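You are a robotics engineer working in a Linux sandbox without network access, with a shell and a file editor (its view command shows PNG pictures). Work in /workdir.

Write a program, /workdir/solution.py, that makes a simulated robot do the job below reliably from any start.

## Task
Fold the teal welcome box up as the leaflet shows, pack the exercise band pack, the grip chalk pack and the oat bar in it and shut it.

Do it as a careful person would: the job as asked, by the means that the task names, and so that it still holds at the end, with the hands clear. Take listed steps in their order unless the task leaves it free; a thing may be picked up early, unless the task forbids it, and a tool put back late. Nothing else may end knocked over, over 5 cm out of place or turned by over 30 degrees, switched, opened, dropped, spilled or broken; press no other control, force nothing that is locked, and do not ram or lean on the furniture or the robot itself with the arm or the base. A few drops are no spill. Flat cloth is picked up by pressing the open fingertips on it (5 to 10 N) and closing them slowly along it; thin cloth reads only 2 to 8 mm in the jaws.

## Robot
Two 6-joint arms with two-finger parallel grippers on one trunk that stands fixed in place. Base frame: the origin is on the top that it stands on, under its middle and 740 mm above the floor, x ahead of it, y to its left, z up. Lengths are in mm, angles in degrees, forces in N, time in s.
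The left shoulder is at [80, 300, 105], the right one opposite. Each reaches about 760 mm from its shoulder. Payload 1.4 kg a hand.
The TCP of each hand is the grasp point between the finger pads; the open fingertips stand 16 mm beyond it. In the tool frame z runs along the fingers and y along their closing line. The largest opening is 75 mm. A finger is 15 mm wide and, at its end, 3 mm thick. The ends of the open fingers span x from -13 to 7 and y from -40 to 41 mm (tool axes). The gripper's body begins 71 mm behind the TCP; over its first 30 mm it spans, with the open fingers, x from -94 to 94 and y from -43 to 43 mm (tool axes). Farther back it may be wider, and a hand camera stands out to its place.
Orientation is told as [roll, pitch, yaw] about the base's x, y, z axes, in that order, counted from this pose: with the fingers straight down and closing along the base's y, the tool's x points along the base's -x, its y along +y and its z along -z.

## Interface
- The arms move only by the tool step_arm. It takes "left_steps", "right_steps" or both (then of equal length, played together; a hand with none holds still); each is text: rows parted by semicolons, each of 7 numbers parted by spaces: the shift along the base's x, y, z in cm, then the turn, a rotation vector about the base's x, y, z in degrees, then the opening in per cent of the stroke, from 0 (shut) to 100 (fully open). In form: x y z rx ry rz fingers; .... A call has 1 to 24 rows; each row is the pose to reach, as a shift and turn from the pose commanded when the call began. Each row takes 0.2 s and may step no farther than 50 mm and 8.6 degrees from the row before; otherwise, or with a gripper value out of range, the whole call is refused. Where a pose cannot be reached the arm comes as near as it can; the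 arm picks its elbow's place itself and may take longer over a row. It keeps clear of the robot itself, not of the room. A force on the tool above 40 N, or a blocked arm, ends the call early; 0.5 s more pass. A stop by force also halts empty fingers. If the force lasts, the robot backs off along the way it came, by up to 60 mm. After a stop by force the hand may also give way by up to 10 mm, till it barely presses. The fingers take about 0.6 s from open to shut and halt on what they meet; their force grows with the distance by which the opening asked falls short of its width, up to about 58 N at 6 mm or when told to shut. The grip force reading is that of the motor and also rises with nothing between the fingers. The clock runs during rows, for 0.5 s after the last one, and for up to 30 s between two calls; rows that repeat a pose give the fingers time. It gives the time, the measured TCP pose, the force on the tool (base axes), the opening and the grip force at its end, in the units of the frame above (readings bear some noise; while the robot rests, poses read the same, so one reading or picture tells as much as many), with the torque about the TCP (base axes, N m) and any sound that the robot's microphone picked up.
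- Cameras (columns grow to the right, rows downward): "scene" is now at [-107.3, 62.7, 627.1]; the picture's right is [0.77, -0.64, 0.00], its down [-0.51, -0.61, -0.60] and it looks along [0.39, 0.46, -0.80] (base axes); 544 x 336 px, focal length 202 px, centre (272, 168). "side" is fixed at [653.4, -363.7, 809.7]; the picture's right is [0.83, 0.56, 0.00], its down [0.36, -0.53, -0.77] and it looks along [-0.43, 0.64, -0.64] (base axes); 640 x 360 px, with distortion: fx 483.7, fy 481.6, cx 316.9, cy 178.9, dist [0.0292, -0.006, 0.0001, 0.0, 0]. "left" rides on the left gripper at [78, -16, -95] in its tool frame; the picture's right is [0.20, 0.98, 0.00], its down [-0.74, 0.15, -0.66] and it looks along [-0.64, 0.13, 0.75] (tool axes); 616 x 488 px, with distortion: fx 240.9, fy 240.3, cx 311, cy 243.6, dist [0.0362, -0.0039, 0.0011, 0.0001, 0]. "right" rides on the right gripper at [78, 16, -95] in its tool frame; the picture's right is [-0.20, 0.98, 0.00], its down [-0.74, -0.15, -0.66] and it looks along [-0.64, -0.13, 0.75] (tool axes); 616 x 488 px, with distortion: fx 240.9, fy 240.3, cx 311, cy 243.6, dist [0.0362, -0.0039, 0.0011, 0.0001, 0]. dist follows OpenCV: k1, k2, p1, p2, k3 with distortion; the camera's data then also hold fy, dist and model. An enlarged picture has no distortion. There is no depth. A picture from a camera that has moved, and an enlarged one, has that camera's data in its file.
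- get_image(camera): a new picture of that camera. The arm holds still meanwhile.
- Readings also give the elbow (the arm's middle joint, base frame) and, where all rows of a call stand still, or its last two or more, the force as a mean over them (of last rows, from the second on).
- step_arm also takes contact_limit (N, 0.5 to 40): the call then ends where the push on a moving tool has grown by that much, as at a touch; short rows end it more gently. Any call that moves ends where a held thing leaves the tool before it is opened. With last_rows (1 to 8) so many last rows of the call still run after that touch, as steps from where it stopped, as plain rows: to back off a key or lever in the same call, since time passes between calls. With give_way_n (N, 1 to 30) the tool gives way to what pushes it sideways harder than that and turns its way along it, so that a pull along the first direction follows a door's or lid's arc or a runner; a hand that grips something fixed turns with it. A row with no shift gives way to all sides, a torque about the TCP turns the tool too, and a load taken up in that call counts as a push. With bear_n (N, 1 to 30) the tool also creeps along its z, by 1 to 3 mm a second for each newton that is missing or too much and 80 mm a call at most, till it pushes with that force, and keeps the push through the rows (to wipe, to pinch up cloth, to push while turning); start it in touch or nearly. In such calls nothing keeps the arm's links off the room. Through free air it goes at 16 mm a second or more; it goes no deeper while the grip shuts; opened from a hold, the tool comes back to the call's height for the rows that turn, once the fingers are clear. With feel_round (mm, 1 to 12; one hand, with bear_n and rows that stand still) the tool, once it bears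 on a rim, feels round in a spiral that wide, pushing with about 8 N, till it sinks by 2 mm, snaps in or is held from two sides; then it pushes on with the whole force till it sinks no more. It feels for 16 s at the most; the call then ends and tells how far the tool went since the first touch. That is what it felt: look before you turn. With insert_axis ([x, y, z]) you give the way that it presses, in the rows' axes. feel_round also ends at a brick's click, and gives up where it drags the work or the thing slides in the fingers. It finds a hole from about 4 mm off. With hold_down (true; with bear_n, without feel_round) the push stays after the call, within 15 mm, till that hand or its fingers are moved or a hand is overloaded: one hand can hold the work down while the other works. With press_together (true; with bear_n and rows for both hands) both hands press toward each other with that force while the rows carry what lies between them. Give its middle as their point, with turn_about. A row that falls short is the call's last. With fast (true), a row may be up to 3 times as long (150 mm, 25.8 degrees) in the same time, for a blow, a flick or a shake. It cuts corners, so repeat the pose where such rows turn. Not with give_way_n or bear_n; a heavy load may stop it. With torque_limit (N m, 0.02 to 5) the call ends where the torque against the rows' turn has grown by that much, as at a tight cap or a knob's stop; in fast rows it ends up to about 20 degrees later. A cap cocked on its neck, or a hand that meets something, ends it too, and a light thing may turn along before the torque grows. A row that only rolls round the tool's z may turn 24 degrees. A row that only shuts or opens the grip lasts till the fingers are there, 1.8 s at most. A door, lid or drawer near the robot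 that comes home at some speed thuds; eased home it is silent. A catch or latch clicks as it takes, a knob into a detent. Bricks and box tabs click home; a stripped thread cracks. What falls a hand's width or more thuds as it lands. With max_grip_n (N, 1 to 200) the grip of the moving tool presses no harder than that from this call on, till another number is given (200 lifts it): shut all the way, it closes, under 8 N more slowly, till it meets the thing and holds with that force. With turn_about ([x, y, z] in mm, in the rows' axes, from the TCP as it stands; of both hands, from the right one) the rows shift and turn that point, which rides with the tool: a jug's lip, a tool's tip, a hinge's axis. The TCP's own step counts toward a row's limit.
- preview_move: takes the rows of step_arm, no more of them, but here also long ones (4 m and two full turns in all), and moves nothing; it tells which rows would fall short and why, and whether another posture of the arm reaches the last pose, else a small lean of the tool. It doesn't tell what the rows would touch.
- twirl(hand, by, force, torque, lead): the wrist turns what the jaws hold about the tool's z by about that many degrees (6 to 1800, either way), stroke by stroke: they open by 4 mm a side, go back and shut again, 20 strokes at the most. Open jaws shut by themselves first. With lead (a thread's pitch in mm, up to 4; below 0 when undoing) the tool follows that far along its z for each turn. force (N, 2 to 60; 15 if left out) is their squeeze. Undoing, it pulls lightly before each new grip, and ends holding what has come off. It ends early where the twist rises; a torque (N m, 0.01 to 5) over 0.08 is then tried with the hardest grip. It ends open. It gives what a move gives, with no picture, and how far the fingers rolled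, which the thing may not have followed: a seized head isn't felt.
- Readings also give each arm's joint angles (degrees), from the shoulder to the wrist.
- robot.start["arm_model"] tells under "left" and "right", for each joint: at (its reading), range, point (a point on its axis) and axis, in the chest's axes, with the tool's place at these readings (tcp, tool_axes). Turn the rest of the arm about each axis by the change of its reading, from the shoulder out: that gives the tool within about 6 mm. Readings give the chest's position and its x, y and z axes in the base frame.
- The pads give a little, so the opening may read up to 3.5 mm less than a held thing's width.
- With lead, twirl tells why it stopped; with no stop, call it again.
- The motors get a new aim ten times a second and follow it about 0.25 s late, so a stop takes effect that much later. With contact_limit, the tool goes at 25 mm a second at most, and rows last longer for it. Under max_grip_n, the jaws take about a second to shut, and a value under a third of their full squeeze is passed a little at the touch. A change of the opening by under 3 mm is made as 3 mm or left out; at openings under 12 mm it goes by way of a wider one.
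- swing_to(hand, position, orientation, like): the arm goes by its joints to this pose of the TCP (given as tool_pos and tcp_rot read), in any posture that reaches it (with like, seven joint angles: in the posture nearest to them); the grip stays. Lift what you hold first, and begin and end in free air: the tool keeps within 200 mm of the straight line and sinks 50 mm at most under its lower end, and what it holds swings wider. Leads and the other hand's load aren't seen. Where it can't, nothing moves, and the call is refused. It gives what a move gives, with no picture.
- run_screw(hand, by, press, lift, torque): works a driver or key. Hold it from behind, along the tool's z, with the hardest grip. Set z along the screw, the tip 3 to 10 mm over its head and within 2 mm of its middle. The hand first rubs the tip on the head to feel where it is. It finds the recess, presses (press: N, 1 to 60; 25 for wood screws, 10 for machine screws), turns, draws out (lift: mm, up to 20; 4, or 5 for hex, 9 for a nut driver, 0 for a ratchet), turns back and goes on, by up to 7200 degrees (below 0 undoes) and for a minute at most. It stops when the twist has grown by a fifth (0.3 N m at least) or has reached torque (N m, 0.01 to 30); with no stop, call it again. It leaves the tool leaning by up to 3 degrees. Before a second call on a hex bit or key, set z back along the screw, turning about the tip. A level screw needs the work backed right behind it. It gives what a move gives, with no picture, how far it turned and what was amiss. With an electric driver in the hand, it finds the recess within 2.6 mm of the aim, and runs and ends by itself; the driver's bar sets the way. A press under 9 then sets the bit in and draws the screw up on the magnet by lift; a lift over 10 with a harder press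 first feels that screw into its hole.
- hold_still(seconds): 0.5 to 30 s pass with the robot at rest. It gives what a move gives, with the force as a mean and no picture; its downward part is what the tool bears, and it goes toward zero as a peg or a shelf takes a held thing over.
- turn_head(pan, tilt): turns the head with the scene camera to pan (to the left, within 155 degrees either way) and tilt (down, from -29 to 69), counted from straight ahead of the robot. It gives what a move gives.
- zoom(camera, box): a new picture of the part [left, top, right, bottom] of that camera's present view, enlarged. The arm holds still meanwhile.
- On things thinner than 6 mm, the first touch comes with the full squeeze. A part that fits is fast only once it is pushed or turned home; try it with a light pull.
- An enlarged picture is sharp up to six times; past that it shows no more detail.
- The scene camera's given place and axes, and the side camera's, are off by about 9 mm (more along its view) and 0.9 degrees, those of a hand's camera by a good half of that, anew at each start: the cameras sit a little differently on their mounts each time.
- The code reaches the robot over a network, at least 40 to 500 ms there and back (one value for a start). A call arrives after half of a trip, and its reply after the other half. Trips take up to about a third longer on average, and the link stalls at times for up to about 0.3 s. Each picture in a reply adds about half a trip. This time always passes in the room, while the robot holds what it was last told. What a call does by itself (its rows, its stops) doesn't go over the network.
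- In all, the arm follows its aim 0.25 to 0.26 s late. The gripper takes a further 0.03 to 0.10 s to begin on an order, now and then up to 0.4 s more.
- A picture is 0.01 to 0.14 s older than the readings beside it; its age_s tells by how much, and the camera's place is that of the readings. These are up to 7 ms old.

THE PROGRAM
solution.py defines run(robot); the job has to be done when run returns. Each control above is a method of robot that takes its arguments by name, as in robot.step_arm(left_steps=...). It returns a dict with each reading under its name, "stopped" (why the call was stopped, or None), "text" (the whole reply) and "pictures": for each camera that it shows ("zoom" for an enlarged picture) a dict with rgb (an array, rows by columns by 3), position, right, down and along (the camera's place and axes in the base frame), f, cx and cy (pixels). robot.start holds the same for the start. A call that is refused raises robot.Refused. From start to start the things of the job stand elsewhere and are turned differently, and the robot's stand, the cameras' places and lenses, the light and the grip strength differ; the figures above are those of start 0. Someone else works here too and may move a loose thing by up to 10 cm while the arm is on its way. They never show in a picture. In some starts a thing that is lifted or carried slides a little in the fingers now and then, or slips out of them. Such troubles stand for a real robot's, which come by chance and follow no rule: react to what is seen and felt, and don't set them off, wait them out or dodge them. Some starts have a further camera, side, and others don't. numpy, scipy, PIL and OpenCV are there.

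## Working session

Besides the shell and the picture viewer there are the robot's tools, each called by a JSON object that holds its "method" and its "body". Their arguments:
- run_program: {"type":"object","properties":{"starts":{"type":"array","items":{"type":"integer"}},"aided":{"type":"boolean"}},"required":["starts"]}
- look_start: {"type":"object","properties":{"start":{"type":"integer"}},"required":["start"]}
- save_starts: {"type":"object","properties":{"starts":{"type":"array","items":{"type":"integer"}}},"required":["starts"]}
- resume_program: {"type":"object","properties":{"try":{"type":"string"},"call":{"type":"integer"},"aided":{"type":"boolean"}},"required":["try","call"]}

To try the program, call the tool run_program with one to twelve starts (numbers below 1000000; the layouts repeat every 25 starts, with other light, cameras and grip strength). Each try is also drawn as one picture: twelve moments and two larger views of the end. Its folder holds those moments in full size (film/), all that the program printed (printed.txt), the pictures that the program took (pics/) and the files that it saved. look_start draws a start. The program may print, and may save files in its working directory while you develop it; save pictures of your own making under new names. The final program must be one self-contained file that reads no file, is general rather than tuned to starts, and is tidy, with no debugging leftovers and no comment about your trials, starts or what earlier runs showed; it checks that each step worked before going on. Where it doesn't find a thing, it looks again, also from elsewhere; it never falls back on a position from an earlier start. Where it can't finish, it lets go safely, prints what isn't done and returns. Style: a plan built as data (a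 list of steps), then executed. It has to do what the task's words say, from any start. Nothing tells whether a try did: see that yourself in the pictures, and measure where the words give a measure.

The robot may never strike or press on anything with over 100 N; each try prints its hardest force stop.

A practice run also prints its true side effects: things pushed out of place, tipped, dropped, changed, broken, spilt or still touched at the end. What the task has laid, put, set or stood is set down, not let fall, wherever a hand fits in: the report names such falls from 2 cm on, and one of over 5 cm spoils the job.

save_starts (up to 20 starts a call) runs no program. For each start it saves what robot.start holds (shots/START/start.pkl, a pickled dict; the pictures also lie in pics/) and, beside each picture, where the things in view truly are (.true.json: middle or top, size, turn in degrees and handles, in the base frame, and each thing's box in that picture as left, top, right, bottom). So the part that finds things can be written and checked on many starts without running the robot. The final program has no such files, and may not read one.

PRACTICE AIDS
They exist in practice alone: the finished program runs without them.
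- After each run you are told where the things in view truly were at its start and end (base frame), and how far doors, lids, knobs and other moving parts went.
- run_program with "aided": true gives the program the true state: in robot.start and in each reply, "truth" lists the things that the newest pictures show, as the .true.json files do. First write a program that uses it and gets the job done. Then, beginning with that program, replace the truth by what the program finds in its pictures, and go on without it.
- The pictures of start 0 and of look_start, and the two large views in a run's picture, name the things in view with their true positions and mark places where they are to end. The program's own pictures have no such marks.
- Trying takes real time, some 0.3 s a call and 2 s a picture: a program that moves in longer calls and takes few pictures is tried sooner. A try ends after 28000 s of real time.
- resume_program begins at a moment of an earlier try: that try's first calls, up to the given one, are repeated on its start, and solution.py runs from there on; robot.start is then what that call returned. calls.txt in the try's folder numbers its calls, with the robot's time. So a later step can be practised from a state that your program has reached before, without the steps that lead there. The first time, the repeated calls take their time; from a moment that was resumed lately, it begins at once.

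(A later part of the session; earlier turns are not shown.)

```bash
cd /workdir && cat src/b_arm.py src/e_act.py
```

```text
# ---------------------------------------------------------------------- arms

JOINTS = [0, 1, 3, 4, 5, 6]
TIP = 16.0
# Spread of an arm's unknown errors: camera mount, joint zeros, foot.
ARM_SPREAD = np.r_[[4.5] * 3, [0.4] * 3, 0.7, 0.7, 0.7, 2.2, 2, 2.5, 8, 2.5, 2.5, 0.4, 0.7, 0.3]
STIFFNESS = vec(80, 80, 80, 10, 10, 10)
SAG = vec(0, 0.05, 0.03, 0.26, 0.45, 0)      # degrees that a link yields to one N m
PLAY = vec(0.17, 0.04, 0.01, 0.07, 0.11, 0.1)
HAND_BALLS = np.array([[-3, 0, 4, 13], [-14, 0, -18, 22], [-20, 0, -45, 30], [-55, 0, -50, 30], [-43, 0, -115, 33], [-43, 0, -155, 34],
                       [90, 0, -111, 32], [45, 0, -118, 18], [10, 0, -120, 14], [-80, 0, -98, 20]]
                      + [[x, y, -73, 26] for x in (-12, -43, -74) for y in (-25, 25)], float)
POST_BALLS = np.array([[0, 0, 20, 50]] + [[-0.2 * z, 0, z, 28] for z in range(70, 500, 40)], float)


def room(a, b):
    """The least distance between two sets of balls."""
    return (np.linalg.norm(a[:, None, :3] - b[None, :, :3], axis=2) - a[:, None, 3] - b[None, :, 3]).min()


class Arm:
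    """One arm: its model, its measured errors and what it was last told."""

    def __init__(self, hand, start):
        m = start["arm_model"][hand]
        chest = np.round(np.array(start["chest position"]) / 5) * 5
        self.hand = hand
        self.at = np.array(m["at"])[JOINTS]
        self.lo, self.hi = (np.array(m["range"])[JOINTS] + [1.5, -1.5]).T
        self.points = np.array(m["point"])[JOINTS] + chest
        self.axes = np.array([unit(m["axis"][j]) for j in JOINTS])
        self.tcp = np.array(m["tcp"]) + chest
        self.tool = frame(m["tool_axes"][2], m["tool_axes"][1])
        cam = start["pictures"][hand]
        self.lens = {k: v for k, v in cam.items() if k != "rgb"}
        self.mount = self.tool.T @ (cam["position"] - self.tcp), self.tool.T @ cam_axes(cam)
        self.err = np.zeros(len(ARM_SPREAD))
        self.q = self.at.copy()          # joints as read
        self.aim = self.at.copy()        # joints as wanted
        self.told = self.at.copy()       # joints as commanded
        self.way = np.zeros(6)           # the way each joint last moved, -1 to 1
        self.lag = np.ones((2, 6))       # friction lag as a share of the usual one, for each way
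        self.grip = 100.0
        self.push = np.zeros(3)          # the force that the fingertips are to exert

    def chain(self, q):
        """Tool pose, joint points and joint axes of the faultless arm."""
        R, t, P, A = np.eye(3), np.zeros(3), [], []
        for point, axis, a in zip(self.points, self.axes, np.radians(q - self.at)):
            P.append(R @ point + t)
            A.append(R @ axis)
            R = R @ cv2.Rodrigues(axis * a)[0]
            t = P[-1] - R @ point
        return R @ self.tcp + t, R @ self.tool, np.array(P), np.array(A)

    def load(self, q):
        """Rough gravity torques at the joints."""
        pitch = q[1] + q[2] + q[3]
        elbow = 5.0 * sind(q[1] + q[2] - 13) + sind(pitch)
        return vec(0, elbow + 8.5 * sind(q[1]), elbow, sind(pitch) * (0.8 + sind(q[4])), -0.7 * cosd(pitch) * cosd(q[4]), 0)

    def pose(self, q=None, err=None, way=None):
        """Where the tool truly is at these joint readings."""
        q, e = self.q if q is None else q, self.err if err is None else err
        load = self.load(q)
        true = q + e[6:12] + SAG * (load - [0, 7, 5, 0, 0, 0])
        true[3] += 0.15 * np.tanh(8 * load[3])
        if way is not None:
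            true -= PLAY * way
        p, R = self.chain(true)[:2]
        B = rot(e[15:18])
        return B @ (p - self.points[0]) + self.points[0] + e[12:15], B @ R

    def tip(self, q=None):
        """The point between the fingertips, and the tool's axes."""
        p, R = self.pose(q)
        return p + R[:, 2] * TIP, R

    def camera(self, q=None, err=None, way=None):
        e = self.err if err is None else err
        p, R = self.pose(q, e, way)
        return p + R @ (self.mount[0] + e[:3]), R @ rot(e[3:6]) @ self.mount[1]

    def solve(self, p, R, q=None, turn_weight=150.0):
        """Joint readings that bring the fingertips to a pose, and by how much they miss it."""
        q = np.array(self.aim if q is None else q)
        w, tried = np.r_[1, 1, 1, [turn_weight] * 3], []
        for _ in range(40):
            at, A = self.tip(q)
            miss = np.r_[p - at, cv2.Rodrigues(R @ A.T)[0].ravel()] * w
            tried.append((q, np.linalg.norm(miss)))
            if np.abs(miss).max() < 0.05:
                break
            t, A, points, axes = self.chain(q)
            jac = np.vstack([np.cross(axes, t + A[:, 2] * TIP - points).T, axes.T]) * w[:, None]
            while True:
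                step = np.degrees(np.linalg.solve(jac.T @ jac + 10 * np.eye(6), jac.T @ miss))
                at_limit = ((q <= self.lo) & (step < 0)) | ((q >= self.hi) & (step > 0))
                if not jac[:, at_limit].any():
                    break
                jac[:, at_limit] = 0
            if np.abs(step).max() < 0.003:
                break
            q = np.clip(q + step * min(1, 20 / np.abs(step).max()), self.lo, self.hi)
        return min(tried, key=lambda found: found[1])

    def reach(self, p, R):
        """Like solve, but from a natural posture instead of the present one."""
        yaw = heading(p - 190 * R[:, 2] - self.points[0])
        q = vec(yaw * self.axes[0][2], 10, 100, 60, 90, 0)
        roll = wrap(heading(rot_z(-yaw) @ R[:, 1]) - 90) * self.axes[5][2]
        q[5] = np.clip(roll, -110, 110)
        return self.solve(np.asarray(p, float), R, q)

    def spheres(self, q):
        """Balls (x, y, z, radius) that roughly fill the hand, and those that fill the arm up to the forearm."""
        p, R, P, A = self.chain(q)
        hand = [[*(p + R @ ball[:3]), ball[3]] for ball in HAND_BALLS]
        hand += [[*P[3], 38], [*(P[4] + A[4] * 20 * np.sign(A[4] @ (P[4] - P[5]))), 38]]
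        limbs = [[*(P[0] * [1, 1, 0] + [0, 0, 45]), 42]]
        limbs += [[*(P[1] + (P[2] - P[1]) * t), 37] for t in np.linspace(0, 1, 7)]
        limbs += [[*(P[2] + (P[3] - P[2]) * t), 35] for t in (0.2, 0.4, 0.6, 0.8)]
        return np.array(hand), np.array(limbs)

    def friction(self, q):
        """The usual lag of each joint behind its command."""
        shoulder, elbow = np.abs(self.load(q)[1:3])
        return vec(0.5, 0.45 + 0.1 * shoulder, 0.6 + 0.1 * elbow, 0.92, 0.95, 0.97)

    def command(self, q, way, push):
        """The joints to command so that the arm stands at q and its fingertips exert push."""
        p, R, points, axes = self.chain(q)
        torque = np.cross(axes, p + R[:, 2] * TIP - points) @ push / 1000
        return q + np.degrees(torque / STIFFNESS) + way * self.friction(q) * np.where(way > 0, self.lag[1], self.lag[0])

    def give(self):
        """The matrix of how far the fingertips yield to one newton."""
        p, R, points, axes = self.chain(self.aim)
        levers = np.cross(axes, p + R[:, 2] * TIP - points)
        return levers.T @ (levers / STIFFNESS[:, None]) / 1000

    def learn(self, moved):
        """Refine the friction lag from where a free move came to rest."""
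        lag = (self.told - self.q) * self.way / self.friction(self.q)
        for j in np.nonzero((np.abs(moved) > 1.5) & (np.abs(self.way) > 0.99) & (np.abs(lag - 1) < 0.9))[0]:
            k = int(self.way[j] > 0)
            gap = lag[j] - self.lag[k, j]
            self.lag[k, j] += 0.3 * gap
            self.lag[1 - k, j] += 0.1 * gap

    def line(self, poses, step=25.0, turn=6.0):
        """Rows (joints, opening, push) along straight lines through poses (p, R[, opening[, push]])."""
        q, grip, push, rows = self.aim, self.grip, self.push, []
        p, R = self.tip(q)
        for goal in poses:
            grip = goal[2] if len(goal) > 2 and goal[2] is not None else grip
            before, push = push, np.array(goal[3] if len(goal) > 3 else (0, 0, 0), float)
            dp, dr = goal[0] - p, rotvec(goal[1] @ R.T)
            n = int(max(np.linalg.norm(dp) / step, np.linalg.norm(dr) / turn) * 0.999) + 1
            for k in range(1, n + 1):
                q, miss = self.solve(p + dp * k / n, rot(dr * k / n) @ R, q, 40.0)
                if miss > 12:
                    raise Trouble(f"the {self.hand} arm does not reach {np.round(goal[0])}")
                rows.append((q, grip, before + (push - before) * k / n))
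            p, R = goal[:2]
        return rows

    def arc(self, goal, grip=None, start=None):
        """Rows that turn all joints evenly to the goal's joints."""
        start = self.aim if start is None else start
        ends = [self.chain(start + (goal - start) * k / 6)[:2] for k in range(7)]
        n = max(max(np.linalg.norm(b[0] - a[0]) / 36, np.linalg.norm(rotvec(b[1] @ a[1].T)) / 6.5)
                for a, b in zip(ends, ends[1:]))
        n = int(6 * n) + 1
        return [(start + (goal - start) * k / n, self.grip if grip is None else grip, np.zeros(3)) for k in range(1, n + 1)]


class Body:
    """The robot: plays joint rows on both arms and keeps the newest readings."""

    def __init__(self, robot):
        self.robot = robot
        self.arms = {h: Arm(h, robot.start) for h in HANDS}
        self.reply = robot.start
        self.heard = ""

    def note(self, reply):
        self.reply = reply
        self.heard += reply["text"].lower()
        for h, arm in self.arms.items():
            arm.q = np.array(reply[h + "_joint angles"])[JOINTS]
        return reply

    def gap(self, hand):
        return self.reply[hand + "_finger_gap"]

    def clearance(self, hand, q, other=None):
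        """Room between an arm at joints q and the rest of the robot."""
        mate = self.arms["right" if hand == "left" else "left"]
        own, limbs = self.arms[hand].spheres(q)
        rest = np.vstack([*mate.spheres(mate.aim if other is None else other), POST_BALLS])
        return min(room(own, limbs[:7]), room(np.vstack([own, limbs]), rest))

    def play(self, free=False, **rows):
        """Play rows, each joint led by its friction lag, and let the joints settle. With free, nothing is being touched."""
        options = {k: rows.pop(k) for k in list(rows) if k not in HANDS}
        n = max(len(r) for r in rows.values())
        last = {h: (self.arms[h].aim, self.arms[h].told, self.arms[h].way) for h in rows}
        began = {h: self.arms[h].aim for h in rows}
        plan = []
        for k in range(n):
            goal, parts = {}, 1
            for h, r in rows.items():
                arm, (q0, told0, way) = self.arms[h], last[h][:3]
                q, grip, push = r[min(k, len(r) - 1)]
                way = np.clip(way + (q - q0) / 0.12, -1, 1)
                goal[h] = (q, arm.command(q, way, push), way, grip, push)
                (p0, R0), (p1, R1) = arm.chain(told0)[:2], arm.chain(goal[h][1])[:2]
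                parts = max(parts, int(max(np.linalg.norm(p1 - p0) / 47, np.linalg.norm(rotvec(R1 @ R0.T)) / 8.3)) + 1)
            for i in range(1, parts + 1):
                plan.append({h: (*(a + (b - a) * i / parts for a, b in zip(last[h][:2], goal[h][:2])), *goal[h][2:])
                             for h in rows})
            last = goal
        plan += plan[-1:] * (3 if free else 2)
        for k in range(0, len(plan), 24):
            part, text = plan[k:k + 24], {}
            for h in rows:
                arm = self.arms[h]
                p0, R0 = arm.chain(arm.told)[:2]
                poses = [(*arm.chain(row[h][1])[:2], row[h][3]) for row in part]
                text[h + "_steps"] = "; ".join(
                    " ".join(f"{v:.3f}" for v in (*(p - p0) / 10, *rotvec(R @ R0.T), np.clip(g, 0, 100))) for p, R, g in poses)
            reply = self.note(self.robot.step_arm(**text, **options))
            stopped = reply["stopped"] or ("out of reach" if "out of reach" in reply["text"] else None)
            for h in rows:
                arm = self.arms[h]
                arm.aim, arm.told, arm.way, arm.grip, arm.push = part[-1][h]
                if stopped:
                    arm.aim, arm.told, arm.way, arm.push = arm.q.copy(), arm.q.copy(), np.zeros(6), np.zeros(3)
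            if reply["stopped"]:
                self.regain([h for h in HANDS if h not in rows])
            if stopped:
                return stopped
        if free:
            for h in rows:
                self.arms[h].learn(self.arms[h].aim - began[h])
        return None

    def regain(self, hands):
        """A stop sets the command of an idle hand, too, to where it is: give it back its push."""
        for h in hands:
            arm = self.arms[h]
            rows = [(arm.aim, arm.grip, arm.push * part) for part in (0.4, 0.7, 1)]
            arm.told, arm.way, arm.push = arm.q.copy(), np.zeros(6), np.zeros(3)
            for _ in range(4):
                if np.linalg.norm(rows[-1][2]) < 0.5 or not self.play(**{h: rows}):
                    break

    def anchor(self, hand):
        """Command a free hand to where it is, so that no error of the relative steps is carried along."""
        arm = self.arms[hand]
        q = arm.q.copy()
        try:
            self.note(self.robot.swing_to(hand=hand, position=list(self.reply[hand + "_tool_pos"]),
                                          orientation=list(self.reply[hand + "_tcp_rot"]), like=list(self.reply[hand + "_joint angles"])))
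        except self.robot.Refused:
            return
        arm.aim, arm.told, arm.way = q, q.copy(), np.zeros(6)

    def trim(self, *hands, within=1.2):
        """Nudge free hands that came to rest off their aim."""
        for _ in range(3):
            rows = {}
            for h in hands:
                arm = self.arms[h]
                off = arm.aim - arm.q
                if np.linalg.norm(arm.tip(arm.aim)[0] - arm.tip()[0]) > within or np.abs(off).max() > 1.0:
                    for j in np.nonzero((off * arm.way > 0.08) & (np.abs(arm.way) > 0.99))[0]:
                        k = int(arm.way[j] > 0)
                        arm.lag[k, j] = min(2.0, arm.lag[k, j] + abs(off[j]) / arm.friction(arm.q)[j])
                    arm.way = np.where(np.abs(off) > 0.08, np.sign(off), 0.5 * arm.way)
                    rows[h] = [(arm.aim, arm.grip, arm.push)]
            if not rows:
                return
            self.play(**rows)



# ------------------------------------------------------------------- motions

def press_spots():
    """Points of the flat blank that lie well inside its outline."""
    whole = cv2.morphologyEx(np.max(list(MASKS.values()), 0), cv2.MORPH_CLOSE, np.ones((15, 15)))
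    inside = cv2.distanceTransform(whole, cv2.DIST_L2, 5) / 2
    return [vec(x, y) for x in range(-80, 250, 20) for y in range(-180, 181, 20) if inside[2 * y + 600, 2 * x + 600] > 22]


PRESS_SPOTS = press_spots()


def mirrored(A, side):
    """Tool axes as given, or for side -1 their mirror image."""
    return vec(1, side, 1)[:, None] * A * vec(1, side, 1)


class Hands(Eyes):
    """The basic motions."""

    side = 1

    def go(self, hand, p, R, grip=None):
        q, miss = self.arms[hand].reach(p, R)
        if miss > 8:
            raise Trouble(f"the {hand} arm does not reach {np.round(p)}")
        self.swing(hand, q, grip)

    def keyed(self, P, A, gap=None, push=(0, 0, 0)):
        """A pose for line, from a key in box axes. While side is -1, keys stand for their mirror image."""
        mirror, B = vec(1, self.side, 1), rot_z(self.box[2])
        return self.to_base(P * mirror), B @ mirrored(A, self.side), None if gap is None else gap / 0.75, B @ (push * mirror)

    def felt(self, hand):
        """Where the fingertips are, in the axes of keyed."""
        return rot_z(-self.box[2]) @ (self.arms[hand].tip()[0] - [*self.box[:2], 0]) * [1, self.side, 1]

    def move(self, hand, *keys, step=20, **options):
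        """Go along straight lines through keys: fingertips, axes and, if given, gap and push."""
        return self.play(**{hand: self.arms[hand].line([self.keyed(*key) for key in keys], step)}, **options)

    def go_to(self, hand, *key):
        self.go(hand, *self.keyed(*key)[:3])

    def park(self, *hands):
        for h in hands:
            self.go(h, vec(230, 335 * SIGN[h], 70), mirrored(pointing(-90, 0, 0), SIGN[h]))
            if np.abs(self.arms[h].q - self.arms[h].aim).max() > 1.2:
                print('ANCHOR',h,self.arms[h].q - self.arms[h].aim)
                self.anchor(h)

    def use(self, hand):
        """Take keys as meant for the left hand, and mirror them for the right."""
        self.side = SIGN[hand]

    def shove(self, goal):
        """Press the flat blank with both hands and slide it to goal (x, y, yaw), if two good spots to press are found."""
        def spot(point, t, z=0):
            x, y, yaw = self.box + (goal - self.box) * t
            return rot_z(yaw) @ vec(*point, 0) + [x, y, z]

        def fits(hand, point):
            ways = [spot(point, t) for t in np.linspace(0, 1, 5)]
            return all(125 < x < self.edge - 33 and np.hypot(x - 60, y - 300 * SIGN[hand]) > 200 and -130 < y * SIGN[hand] < 400 for x, y, _ in ways)

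        pairs = [(a, b) for a, b in product(*([p for p in PRESS_SPOTS if fits(h, p)] for h in HANDS))
                 if min((spot(a, t) - spot(b, t))[1] for t in (0, 1)) > 130 and np.linalg.norm(a - b) > 170]
        if not pairs:
            return False
        points = dict(zip(HANDS, max(pairs, key=lambda pair: np.linalg.norm(pair[0] - pair[1]))))
        n = int(max(np.linalg.norm(spot(p, 1) - spot(p, 0)) for p in points.values()) / 14) + 1
        axes = {h: mirrored(pointing(-90, 14, 0), SIGN[h]) for h in HANDS}
        for h in HANDS:
            self.go(h, spot(points[h], 0, 35), axes[h], 0)
        self.play(**{h: self.arms[h].line([(spot(p, 0, 10), axes[h]), (spot(p, 0, 1), axes[h], 0, -6 * EZ)], 8) for h, p in points.items()})
        for k in range(0, n, 4):
            rows = {}
            for h, p in points.items():
                z, ts = self.arms[h].tip()[0][2], np.arange(k + 1, min(k + 4, n) + 1) / n
                rows[h] = self.arms[h].line([(spot(p, t, z), axes[h], 0, 4 * unit(spot(p, t) - spot(p, t - 0.01)) - 7 * EZ) for t in ts])
            if self.play(**rows):
                break
        self.play(**{h: self.arms[h].line([(p, axes[h]), (p + EZ * 50, axes[h])]) for h in HANDS for p in [self.arms[h].tip()[0]]})
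        return True

    def lay_out(self, inside, within):
        """Slide the flat blank till it lies along the table's edge, with its middle so far inside of it."""
        for _ in range(12):
            self.find_blank()
            way = vec(self.edge - inside, 36, -90) - self.box
            way[2] = wrap(way[2])
            print(self.box, self.edge, self.robot.angles()[:40])
            if (np.abs(way) < within).all():
                return
            if not any(self.shove(self.box + way * part) for part in (1.1, 1, 0.8, 0.6, 0.4, 0.2)):
                break
            self.park(*HANDS)
        raise Trouble("the flat box does not slide into place")
```

```bash
cd /workdir && cat src/a_geom.py src/d_cal.py src/dev.py; cat mk.sh final.sh
```

```text
"""Fold the teal mailer box up, pack three things in it and shut it.

The arms and cameras are first measured against the flat blank. After that each fold is a
fingertip path in the box's own axes, and each step is checked by camera, jaws or sound.
Lengths are in mm, angles in degrees and forces in N.
"""
from contextlib import suppress
from functools import lru_cache
from itertools import product

import cv2
import numpy as np
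from scipy.optimize import least_squares
from scipy.spatial.transform import Rotation

HANDS = ("left", "right")
SIGN = {"left": 1, "right": -1}
EX, EY, EZ = np.eye(3)
DOWN = np.diag([-1.0, 1.0, -1.0])


class Trouble(Exception):
    """A step did not work."""


# ------------------------------------------------------------------ geometry

def vec(*a):
    return np.array(a, float)


def unit(v):
    v = np.asarray(v, float)
    return v / np.linalg.norm(v)


def rot(v):
    """Rotation matrix of a rotation vector in degrees."""
    return cv2.Rodrigues(np.radians(np.asarray(v, float)))[0]


def rotvec(R):
    return np.degrees(Rotation.from_matrix(R).as_rotvec())


def rot_z(a):
    return rot([0, 0, a])


def sind(a):
    return np.sin(np.radians(a))


def cosd(a):
    return np.cos(np.radians(a))


def heading(v):
    return np.degrees(np.arctan2(v[1], v[0]))


def wrap(a):
    return (a + 180) % 360 - 180


def frame(z, y):
    """Tool axes with the fingers along z, closing as nearly along y as can be."""
    z, y = unit(z), np.asarray(y, float)
    y = unit(y - z * (y @ z))
    return np.column_stack([np.cross(y, z), y, z])


def pointing(azimuth, tilt, roll):
    """Tool axes: the fingers lean by tilt toward azimuth. At roll 0 they close in the plane of that lean,
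    with the camera to the right of it."""
    return rot_z(azimuth) @ rot([0, -tilt, 0]) @ rot_z(90 + roll) @ DOWN


def project(cam, P):
    d = np.asarray(P, float) - cam["position"]
    z = np.maximum(d @ cam["along"], 1.0)
    x, y = d @ cam["right"] / z, d @ cam["down"] / z
    if cam.get("dist") is not None:
        k1, k2, p1, p2, _ = cam["dist"]
        r2 = np.minimum(x * x + y * y, 4.0)
        k = 1 + k1 * r2 + k2 * r2 * r2
        x, y = x * k + 2 * p1 * x * y + p2 * (r2 + 2 * x * x), y * k + p1 * (r2 + 2 * y * y) + 2 * p2 * x * y
    return np.stack([cam["cx"] + cam["f"] * x, cam["cy"] + cam.get("fy", cam["f"]) * y], -1)


def cam_axes(cam):
    return np.column_stack([cam["right"], cam["down"], cam["along"]])


def placed(cam, p, A):
    return dict(cam, position=p, right=A[:, 0], down=A[:, 1], along=A[:, 2])


def shifted(cam, x):
    """The camera moved by x[:3] and turned by x[3:6], in base axes."""
    return placed(cam, cam["position"] + x[:3], rot(x[3:6]) @ cam_axes(cam))


def sample(img, uv):
    uv = uv.astype(np.float32) - 0.5
    if not uv.size:
        return uv[..., 0]
    return cv2.remap(img, uv[..., 0], uv[..., 1], cv2.INTER_LINEAR, borderValue=(np.nan,) * 3)


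# --------------------------------------------------------------- calibration

APEX = vec(4.5, 39, 16.8)
HEAD_SPREAD = vec(7, 7, 11, 0.6, 0.6, 0.6)
# How far back, up and outward a hand may go at the ends of a swing.
LIFTS = [(0, 30, 0), (0, 60, 0), (0, 0, 60), (50, 30, 0), (0, 100, 0), (0, 60, 60), (70, 30, 70), (0, 100, 100), (0, 150, 0), (0, 150, 100)]
GAZES = [vec(250, 10, 20), vec(170, 250, 0), vec(200, -150, 0)]
SPANS = (45, 35, 25, 16, 10, 6, 4, 3, 3)


class Eyes(Body):
    """The cameras, and the errors of cameras and arms as measured on the flat blank."""

    def __init__(self, robot):
        super().__init__(robot)
        self.head_err = np.zeros(6)
        self.head = {k: v for k, v in robot.start["pictures"]["scene"].items() if k != "rgb"}
        self.head_size = vec(*robot.start["pictures"]["scene"]["rgb"].shape[1::-1])
        self.gaze = None      # the point that the head faces
        self.places = []      # (x, y, yaw) of the blank, each time it lay somewhere new
        self.views = []
        self.tips = {}        # for each hand, its camera and the pixels of its fingertips in several pictures
        self.hues = {}        # for each camera, the hue of the card in several pictures
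        self.edge = None      # the x of the table's far edge
        self.leeway = 40      # the room that a swing keeps
        self.box = None
        self.folds = {}       # the angle of each crease

    def head_camera(self, given, err=None):
        e, A = self.head_err if err is None else err, cam_axes(given)
        return given["position"] + A @ e[:3], A @ rot(e[3:])

    def face(self, point):
        """Turn the head toward a point and return its whole picture."""
        d = point - vec(-120, 0, 620)
        self.gaze = point
        self.note(self.robot.turn_head(pan=float(heading(d)), tilt=float(min(68, heading([np.hypot(*d[:2]), -d[2]])))))
        given = self.robot.get_image(camera="scene")["pictures"]["scene"]
        self.head = {k: v for k, v in given.items() if k != "rgb"}
        return placed(given, *self.head_camera(given))

    def close_up(self, point, half):
        """An enlarged head picture that reaches about half to each side of a point."""
        cam = placed(self.head, *self.head_camera(self.head))
        size = self.head_size * min(0.5, half * cam["f"] / ((point - cam["position"]) @ cam["along"]) / self.head_size[0])
        middle = np.clip(project(cam, point), size, self.head_size - size)
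        given = self.robot.zoom(camera="scene", box=[int(v) for v in (*(middle - size), *(middle + size))])["pictures"]["zoom"]
        return dict(placed(given, *self.head_camera(given)), given={k: v for k, v in given.items() if k != "rgb"})

    def hand_view(self, hand, box=None):
        arm = self.arms[hand]
        if box is None:
            given = self.robot.get_image(camera=hand)["pictures"][hand]
        else:
            given = self.robot.zoom(camera=hand, box=box)["pictures"]["zoom"]
        return placed(given, *arm.camera(way=arm.way))

    def see_tips(self, hand):
        """Measure where the open fingertips stand in the hand's own camera."""
        arm, lens = self.arms[hand], self.arms[hand].lens
        cam = placed(self.hand_view(hand, [int(lens["cx"] + d) if i % 2 == 0 else int(lens["cy"] + d)
                                           for i, d in enumerate((-125, -110, 125, 88))]), *arm.mount)
        found = [find_tip(cam, np.zeros(3), np.eye(3), side) for side in (1, -1)]
        if found[0] is not None and found[1] is not None and abs(np.linalg.norm(found[0] - found[1]) / cam["f"] - 0.575) < 0.08:
            del cam["rgb"]
            self.tips.setdefault(hand, (cam, []))[1].append(found)

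    def add_view(self, source, cam, spread=(10, 10, 10, 3, 3, 3)):
        """Measure a camera's place against the flat blank and keep it for adjust."""
        start = in_box(cam, self.box)
        x, info, agree = fit_outline(cam, lambda x: shifted(start, x), spread, SPANS)
        if agree < 70:
            return False
        found = shifted(start, x)
        floor = np.diag(vec(0.5, 0.5, 0.5, 0.12, 0.12, 0.12) ** 2) * (0.05 if source == "scene" else 1)
        weight = np.linalg.cholesky(np.linalg.inv(np.linalg.inv(info + 1e-3 * np.eye(6)) + floor)).T
        state = cam["given"] if source == "scene" else (self.arms[source].q, self.arms[source].way)
        self.hues.setdefault(source, []).append(blank_hue(found))
        self.views.append((source, state, len(self.places) - 1, found["position"], cam_axes(found), weight))
        return True

    def adjust(self):
        """Find the errors of head and arms, and the blank's places, that best explain all views."""
        n = len(ARM_SPREAD)
        spread = np.r_[HEAD_SPREAD, ARM_SPREAD, ARM_SPREAD]
        known = {}

        def split(x):
            e = x[:len(spread)] * spread
            return {"scene": e[:6], "left": e[6:6 + n], "right": e[6 + n:]}, x[len(spread):].reshape(-1, 3)

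        def miss(x):
            errs, places = split(x)
            out = [x[:len(spread)]]
            for i, (source, state, k, p, A, weight) in enumerate(self.views):
                key = (i, errs[source].tobytes(), places[k].tobytes())
                if key not in known:
                    at, axes = (self.head_camera(state, errs[source]) if source == "scene"
                                else self.arms[source].camera(state[0], errs[source], state[1]))
                    R = rot_z(-places[k][2])
                    turn = np.degrees(cv2.Rodrigues(R @ axes @ A.T)[0].ravel())
                    known[key] = weight @ np.r_[R @ (at - [*places[k][:2], 0]) - p, turn]
                out.append(known[key])
            for hand, (cam, found) in self.tips.items():
                e, (p, A) = errs[hand], self.arms[hand].mount
                seen = project(placed(cam, p + e[:3], rot(e[3:6]) @ A), [APEX, APEX * [1, -1, 1]])
                out.append(((seen - np.median(found, 0)) * 135 / cam["f"] / 0.3).ravel())
            return np.concatenate(out)

        x = np.r_[np.r_[self.head_err, self.arms["left"].err, self.arms["right"].err] / spread, np.ravel(self.places)]
        x = least_squares(miss, x, max_nfev=4).x
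        errs, places = split(least_squares(miss, x, loss="soft_l1", f_scale=3, max_nfev=8).x)
        self.head_err, self.places, self.box = errs["scene"], list(places), places[-1].copy()
        for h in HANDS:
            self.arms[h].err = errs[h]

    def to_base(self, *P):
        """A point given in box axes."""
        return rot_z(self.box[2]) @ vec(*P).ravel() + [self.box[0], self.box[1], 0]

    def find_blank(self):
        """Find the flat blank and the table's edge with the head camera, and take the blank as lying in a new place."""
        for point in GAZES:
            cam = self.face(point)
            box = search_blank(cam)
            if box is None:
                continue
            self.box = box
            self.places.append(box)
            if not self.add_view("scene", self.close_up(self.to_base(50, 0, 0), 330)):
                self.places.pop()
                continue
            self.adjust()
            self.edge = find_edge(placed(cam, *self.head_camera(self.head))) or self.edge
            if self.edge:
                return
        raise Trouble("the flat box and the table's edge are not to be seen")

    def match(self, cam, box, spread, guesses):
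        """Fit the box to a picture from each guess at its angles, and take the best fit if it is good.

        The first guess is what is expected, and holds unless the picture speaks against it."""
        balls = np.vstack([part for arm in self.arms.values() for part in arm.spheres(arm.q)])
        fits = [fit_box(cam, box, {**self.folds, **guess}, spread, balls, SPANS[2:]) for guess in guesses]
        scores = [1.85 * agree - 0.85 * due - mismatch(cam, place, folds, balls) / 30 for place, folds, agree, due in fits]
        scores[0] += 8
        place, folds, agree, due = fits[np.argmax(scores)]
        seen(self, cam, box, spread, guesses, balls, fits, scores)
        if agree < max(25, 0.45 * due):
            return False
        self.box, self.folds = place, folds
        return True

    def observe(self, spread=None, guesses=({},), place=(8, 8, 3), at=(30, 0, 25), half=270):
        """Measure the box's place, and the creases named in spread, with the head camera. It is truest at the first gaze."""
        def fits(box):
            return self.match(self.close_up(rot_z(box[2]) @ at + [*box[:2], 0], half), box, {"box": place, **(spread or {})}, guesses)

        if self.gaze is not GAZES[0]:
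            self.face(GAZES[0])
        if fits(self.box):
            return
        for point in GAZES:
            if fits(search_box(self.face(point), self.box, {**self.folds, **guesses[0]})):
                return
        raise Trouble("the box is not to be seen as it should be")

    def postures(self, hand, count):
        """A number of well spread postures of an arm from which its camera sees much of the flat blank."""
        arm, rng = self.arms[hand], np.random.default_rng(SIGN[hand] + 7)
        outline = FLAT_POINTS @ rot_z(self.box[2]).T + [*self.box[:2], 0]
        good = []
        for _ in range(4000):
            p = rng.uniform([170, -130, 60], [340, 190, 170]) * [1, SIGN[hand], 1]
            R = pointing(rng.uniform(-190, 40) * SIGN[hand], rng.uniform(0, 62), rng.uniform(-180, 180))
            cam = placed(arm.lens, p + R @ arm.mount[0], R @ arm.mount[1])
            u, v = project(cam, outline).T
            if ((u > 0) & (u < 2 * cam["cx"]) & (v > 0) & (v < cam["cy"] + 15)).sum() < 130 or cam["position"][2] < 100:
                continue
            q, miss = arm.reach(p + R[:, 2] * TIP, R)
            if miss < 0.5 and np.minimum(q - arm.lo, arm.hi - q).min() > 3 and min(self.clearance(hand, q), self.box_room(hand, q, 100)) > 45:
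                good.append(q)
            if len(good) >= 80:
                break
        chosen = good[:1]
        while len(chosen) < min(count, len(good)):
            chosen.append(max(good, key=lambda q: min(np.linalg.norm((q - c) * [1.5, 1.5, 1, 1.5, 1.5, 0.7]) for c in chosen)))
        return chosen

    def survey(self, hand, count=12):
        """Look at the flat blank, and at the fingertips, from many postures of one arm."""
        arm, chosen, taken = self.arms[hand], self.postures(hand, count), 0
        while chosen:
            q = chosen.pop(int(np.argmin([np.abs(c - arm.aim).max() for c in chosen])))
            try:
                self.swing(hand, q, 100)
            except Trouble:
                continue
            if self.add_view(hand, self.hand_view(hand)):
                taken += 1
                if len(self.tips.get(hand, ((), ()))[1]) < 5:
                    self.see_tips(hand)
                if taken == 3:
                    self.adjust()
        if taken < 7 or hand not in self.tips:
            raise Trouble(f"the {hand} hand's camera does not show the flat box and the fingertips")
        self.adjust()

    def limb_room(self, hand, q, box):
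        """Room between a wrist and forearm at joints q and a box that stands at (x, y, yaw)."""
        own, limbs = self.arms[hand].spheres(q)
        return card_room((np.vstack([own[-2:], limbs[-4:]])[:, :3] - [*box[:2], 0]) @ rot_z(box[2]), self.folds) - 36

    def box_room(self, hand, q, grip):
        """Room between an arm at joints q and the box or the table."""
        p, R = self.arms[hand].tip(q)
        points = hand_points(hand, 0.75 * grip) @ R.T + p
        least = np.where(points[:, 0] < (self.edge or np.inf) + 8, points[:, 2], 99).min()
        if self.box is None:
            return least
        return min(least, card_room((points - [*self.box[:2], 0]) @ rot_z(self.box[2]), self.folds), self.limb_room(hand, q, self.box))

    def route(self, hand, q, grip, margin):
        """Rows to joints q, arched as far as it takes to stay clear of the box and the robot, and by margin of the joints' ends."""
        arm, ways = self.arms[hand], []
        ends = [(arm.tip(joints)[0], self.box_room(hand, joints, g) - 2) for joints, g in ((arm.aim, arm.grip), (q, grip))]
        tight = min(15, *(self.clearance(hand, joints) - 1 for joints in (q, arm.aim)))

        def spare(joints, g):
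            wanted = min(self.leeway, *(max(free, min(12, free + np.linalg.norm(arm.tip(joints)[0] - p) / 4)) for p, free in ends))
            return min(self.box_room(hand, joints, g) - wanted, self.clearance(hand, joints) - tight)

        def routes():
            drawn = [np.r_[joints[0], 5, 100, 72, 90, joints[5]] for joints in (arm.aim, q)]
            tucked = (q + arm.aim) / 2
            tucked[1:5] = 25, 72, 80, 90
            lifts = [vec(-back, out * SIGN[hand], up) for back, up, out in LIFTS]
            raised = [[arm.solve(p + lift, R, joints, 40.0)[0] for joints in (arm.aim, q) for p, R in [arm.tip(joints)]] for lift in lifts]
            yield [arm.aim, q]
            for via, (first, last) in product(([], [tucked], drawn), raised):
                yield [arm.aim, first, *via, last, q]
            rng = np.random.default_rng(0)
            for _ in range(250):
                via = np.clip((q + arm.aim) / 2 + rng.normal(0, [25, 20, 25, 25, 20, 30]), arm.lo, arm.hi)
                if spare(via, max(grip, arm.grip)) > 0:
                    yield [arm.aim, raised[rng.integers(len(lifts))][0], via, raised[rng.integers(len(lifts))][1], q]

        for stations in routes():
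            stations[1:-1] = [np.clip(joints, arm.lo + margin, arm.hi - margin) for joints in stations[1:-1]]
            way = [row[0] for a, b in zip(stations, stations[1:]) for row in arm.arc(b, None, a)]
            rows = [(joints, arm.grip if k < len(way) // 2 else grip, np.zeros(3)) for k, joints in enumerate(way)]
            least = np.inf
            for k, (a, b) in enumerate(zip([arm.aim] + way, way)):
                wide = max(row[1] for row in rows[max(0, k - 3):k + 1])
                least = min(least, spare((a + b) / 2, wide), spare(b, wide))
                if ways and least < max(w[0] for w in ways):
                    break
            ways.append((least, rows))
            if least >= 0:
                break
        least, rows = max(ways, key=lambda way: way[0])
        if least < 0: print('  tight swing', hand, least, [e[1] for e in ends], tight)
        if least < -10:
            raise Trouble(f"the {hand} arm finds no free way")
        return rows

    def swing(self, hand, q, grip=None):
        """Go to joints q through free air. A way that the arm cannot follow is planned anew from where it ended."""
        arm = self.arms[hand]
        grip = arm.grip if grip is None else grip
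        for margin in (4, 8, 12):
            stopped = self.play(free=True, **{hand: self.route(hand, q, grip, margin)})
            (p, R), (goal, A) = arm.tip(), arm.tip(q)
            if not stopped or np.linalg.norm(goal - p) < 15 and np.linalg.norm(rotvec(A @ R.T)) < 6:
                return
            print('  SWING cut',hand,margin,stopped,goal-p)
            if stopped != "out of reach" and "held thing" not in stopped:
                break
            self.anchor(hand)
        raise Trouble(f"the {hand} arm is held up on its way")

import pickle, os
np.set_printoptions(suppress=True, precision=1, linewidth=200)
class Spy:
    late=False; verbose=False
    def __init__(s,robot): s._r=robot; s.start=robot.start; s.Refused=robot.Refused; s.n=0; s.T={}; s.fresh=set(); s._up(robot.start)
    def _up(s,r):
        if r.get('truth'): s.fresh=set()
        for t in r.get('truth',[]):
            k=t['name'].replace('teal welcome box','').strip() or 'box'; s.T[k]=t; s.fresh.add(k)
        if r.get('stopped'): print('STOP call',s.n,r['stopped'][:90])
        for l in r.get('text','').split('\n'):
            if any(w in l.lower() for w in ('click','thud','sound','heard','crack')): print('  SOUND',s.n,l[-160:]); continue
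            if ':' not in l or not any(l.startswith(x) for x in ('clock','left_','right_','chest','head','left joints','right joints')):
                if l and l!='taken' and 'stops so far' not in l and 'stopped in row' not in l and 'times;' not in l and 'enlarged' not in l: print('  TEXT',s.n,l[:200])
        return r
    def __getattr__(s,name):
        def f(**kw):
            s.n+=1; return s._up(getattr(s._r,name)(**kw))
        return f
    def angles(s,skip=()):
        b=s.T.get('box')
        if not b: return ''
        return 'box %d,%d,%d y%d t%s '%(*b['centre'],wrap(b['yaw']+90),b.get('tilt'))+' '.join('%s=%.0f'%(''.join(w[0] for w in n.split())+('' if n in s.fresh else '?'),t['now']) for n,t in sorted(s.T.items()) if 'now' in t and abs(t['now'])>1.5 and not (s.late and not any(w in n for w in ('lid','tuck'))))
def show(b,tag,hands=HANDS):
    for h in hands:
        a=b.arms[h]; p,R=a.pose(); p1,R1=a.pose(a.aim); t=p+R[:,2]*TIP
        print(tag,h[0],'#%d'%b.robot.n,'tip',t,'off',t-p1-R1[:,2]*TIP,'dq',a.q-a.aim,'F',np.array(b.reply[h+'_ft_force']),'gap',b.gap(h))
def save(b,name):
    r=b.robot; b.robot=None; rep=b.reply; b.reply={k:v for k,v in rep.items() if k!='pictures'}
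    pickle.dump((b.__dict__|{'arms':{h:a.__dict__ for h,a in b.arms.items()}},r.n,r.T),open(name+'.pkl','wb')); b.robot=r; print('CHECKPOINT',name,'call',r.n)
def restore(cls,robot,path):
    d,n,T=pickle.load(open(path,'rb')); b=cls.__new__(cls); b.folds={}; b.gaze=None; b.hues={'left':[177]}; b.edge=338; b.leeway=25; b.__dict__.update(d); arms={}
    for h,x in d['arms'].items(): arms[h]=Arm.__new__(Arm); arms[h].push=np.zeros(3); arms[h].__dict__.update(x); arms[h].err=arms[h].err[:18]
    b.arms=arms; b.robot=Spy(robot); b.robot.n=n; b.robot.T=T|b.robot.T; return b


def preview(b,h,poses):
    a=b.arms[h]; p0,R0=a.chain(a.told)[:2]
    t='; '.join(' '.join('%.3f'%v for v in (*(p-p0)/10,*rotvec(R@R0.T),a.grip)) for p,R in poses)
    b.robot.n+=1; return b.robot._r.preview_move(**{h+'_steps':t})['text']

def tipbox(b,h):
    p,R=b.arms[h].pose(); return rot_z(-b.box[2])@(p+R[:,2]*TIP-[*b.box[:2],0])
def look(b,tag,hands=(),at=(0,0,20),half=260):
    if Spy.verbose: b.close_up(b.to_base(*at),half)
    print('   ',tag,'#%d'%b.robot.n,*['%s%s F%s g%.1f'%(h[0],b.felt(h),rot_z(-b.box[2])@np.array(b.reply[h+'_ft_force'])*[1,b.side,1],b.gap(h)) for h in hands],b.robot.angles() if Spy.verbose else '')

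def seen(b,cam,box0,spread,guesses,balls,fits,scores):
    box,folds,agree,due=fits[np.argmax(scores)]; T={n:t for n,t in b.robot.T.items()}
    pickle.dump((cam,box0,b.folds,spread,guesses,balls,T,b.robot.fresh),open('obs%03d.pkl'%b.robot.n,'wb'))
    print('  seen #%d' % b.robot.n, box, '%d/%d'%(agree,due), ' '.join('%s=%.0f' % (''.join(w[0] for w in n.split()), folds[n]) for n in list(spread)[1:]), [int(s) for s in scores] if len(fits)>1 else '', '|', b.robot.angles())
def items(b): return ' '.join('%s%s %s y%d t%d'%(n[:5],'' if n in b.robot.fresh else '?',np.array(t['centre']),t['yaw'],t['tilt']) for n,t in b.robot.T.items() if n in PACKS)
def failed(b):
    import traceback
    print('   TB',' < '.join('%s:%d'%(f.name,f.lineno) for f in traceback.extract_tb(__import__('sys').exc_info()[2])[::-1])); b.close_up(b.to_base(0,0,30) if b.box is not None else vec(200,200,0),250); print('   ',b.robot.angles(),items(b)); LOG.append('retry#%d %s'%(b.robot.n,__import__('sys').exc_info()[1]))
LOG=[]
def devrun(robot,first=0,last=99,path=None,verbose=(),prep=None):
    import traceback,time
    b=restore(Job,robot,'/workdir/runs/'+path) if path else Job(Spy(robot))
    if prep: prep(b)
    for k,step in list(enumerate(PLAN))[first:last+1]:
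        Spy.verbose=k in verbose; print('STEP',k,step[0],'t=%d'%b.reply['clock'],'cpu=%d'%time.process_time())
        try: ok=b.attempt(*step)
        except Exception as e: print(traceback.format_exc()[-900:]); LOG.append('CRASH %r'%e); ok=False
        if not ok: LOG.append('FAILED %d %s'%(k,step[0])); save(b,'fail'); b.close_up(b.to_base(0,0,30),250); break
        save(b,'s%d'%k)
    print(' '*3000); print(' | '.join(LOG)); print(b.robot.angles(),items(b))
def here():
    run, start = os.path.basename(os.getcwd()).split('_start'); return int(run), int(start.split('_')[0])
#!/bin/bash
cd /workdir; cat src/[a-z]_*.py src/dev.py "$@" > solution.py && python3 -m py_compile solution.py
#!/bin/bash
cd /workdir
cat src/[a-z]_*.py | grep -vP '^\s*(if least < 0: )?((look|seen|failed)\(self|print\((?!f?"))' > ${1:-solution.py}
python3 -m py_compile ${1:-solution.py}
```

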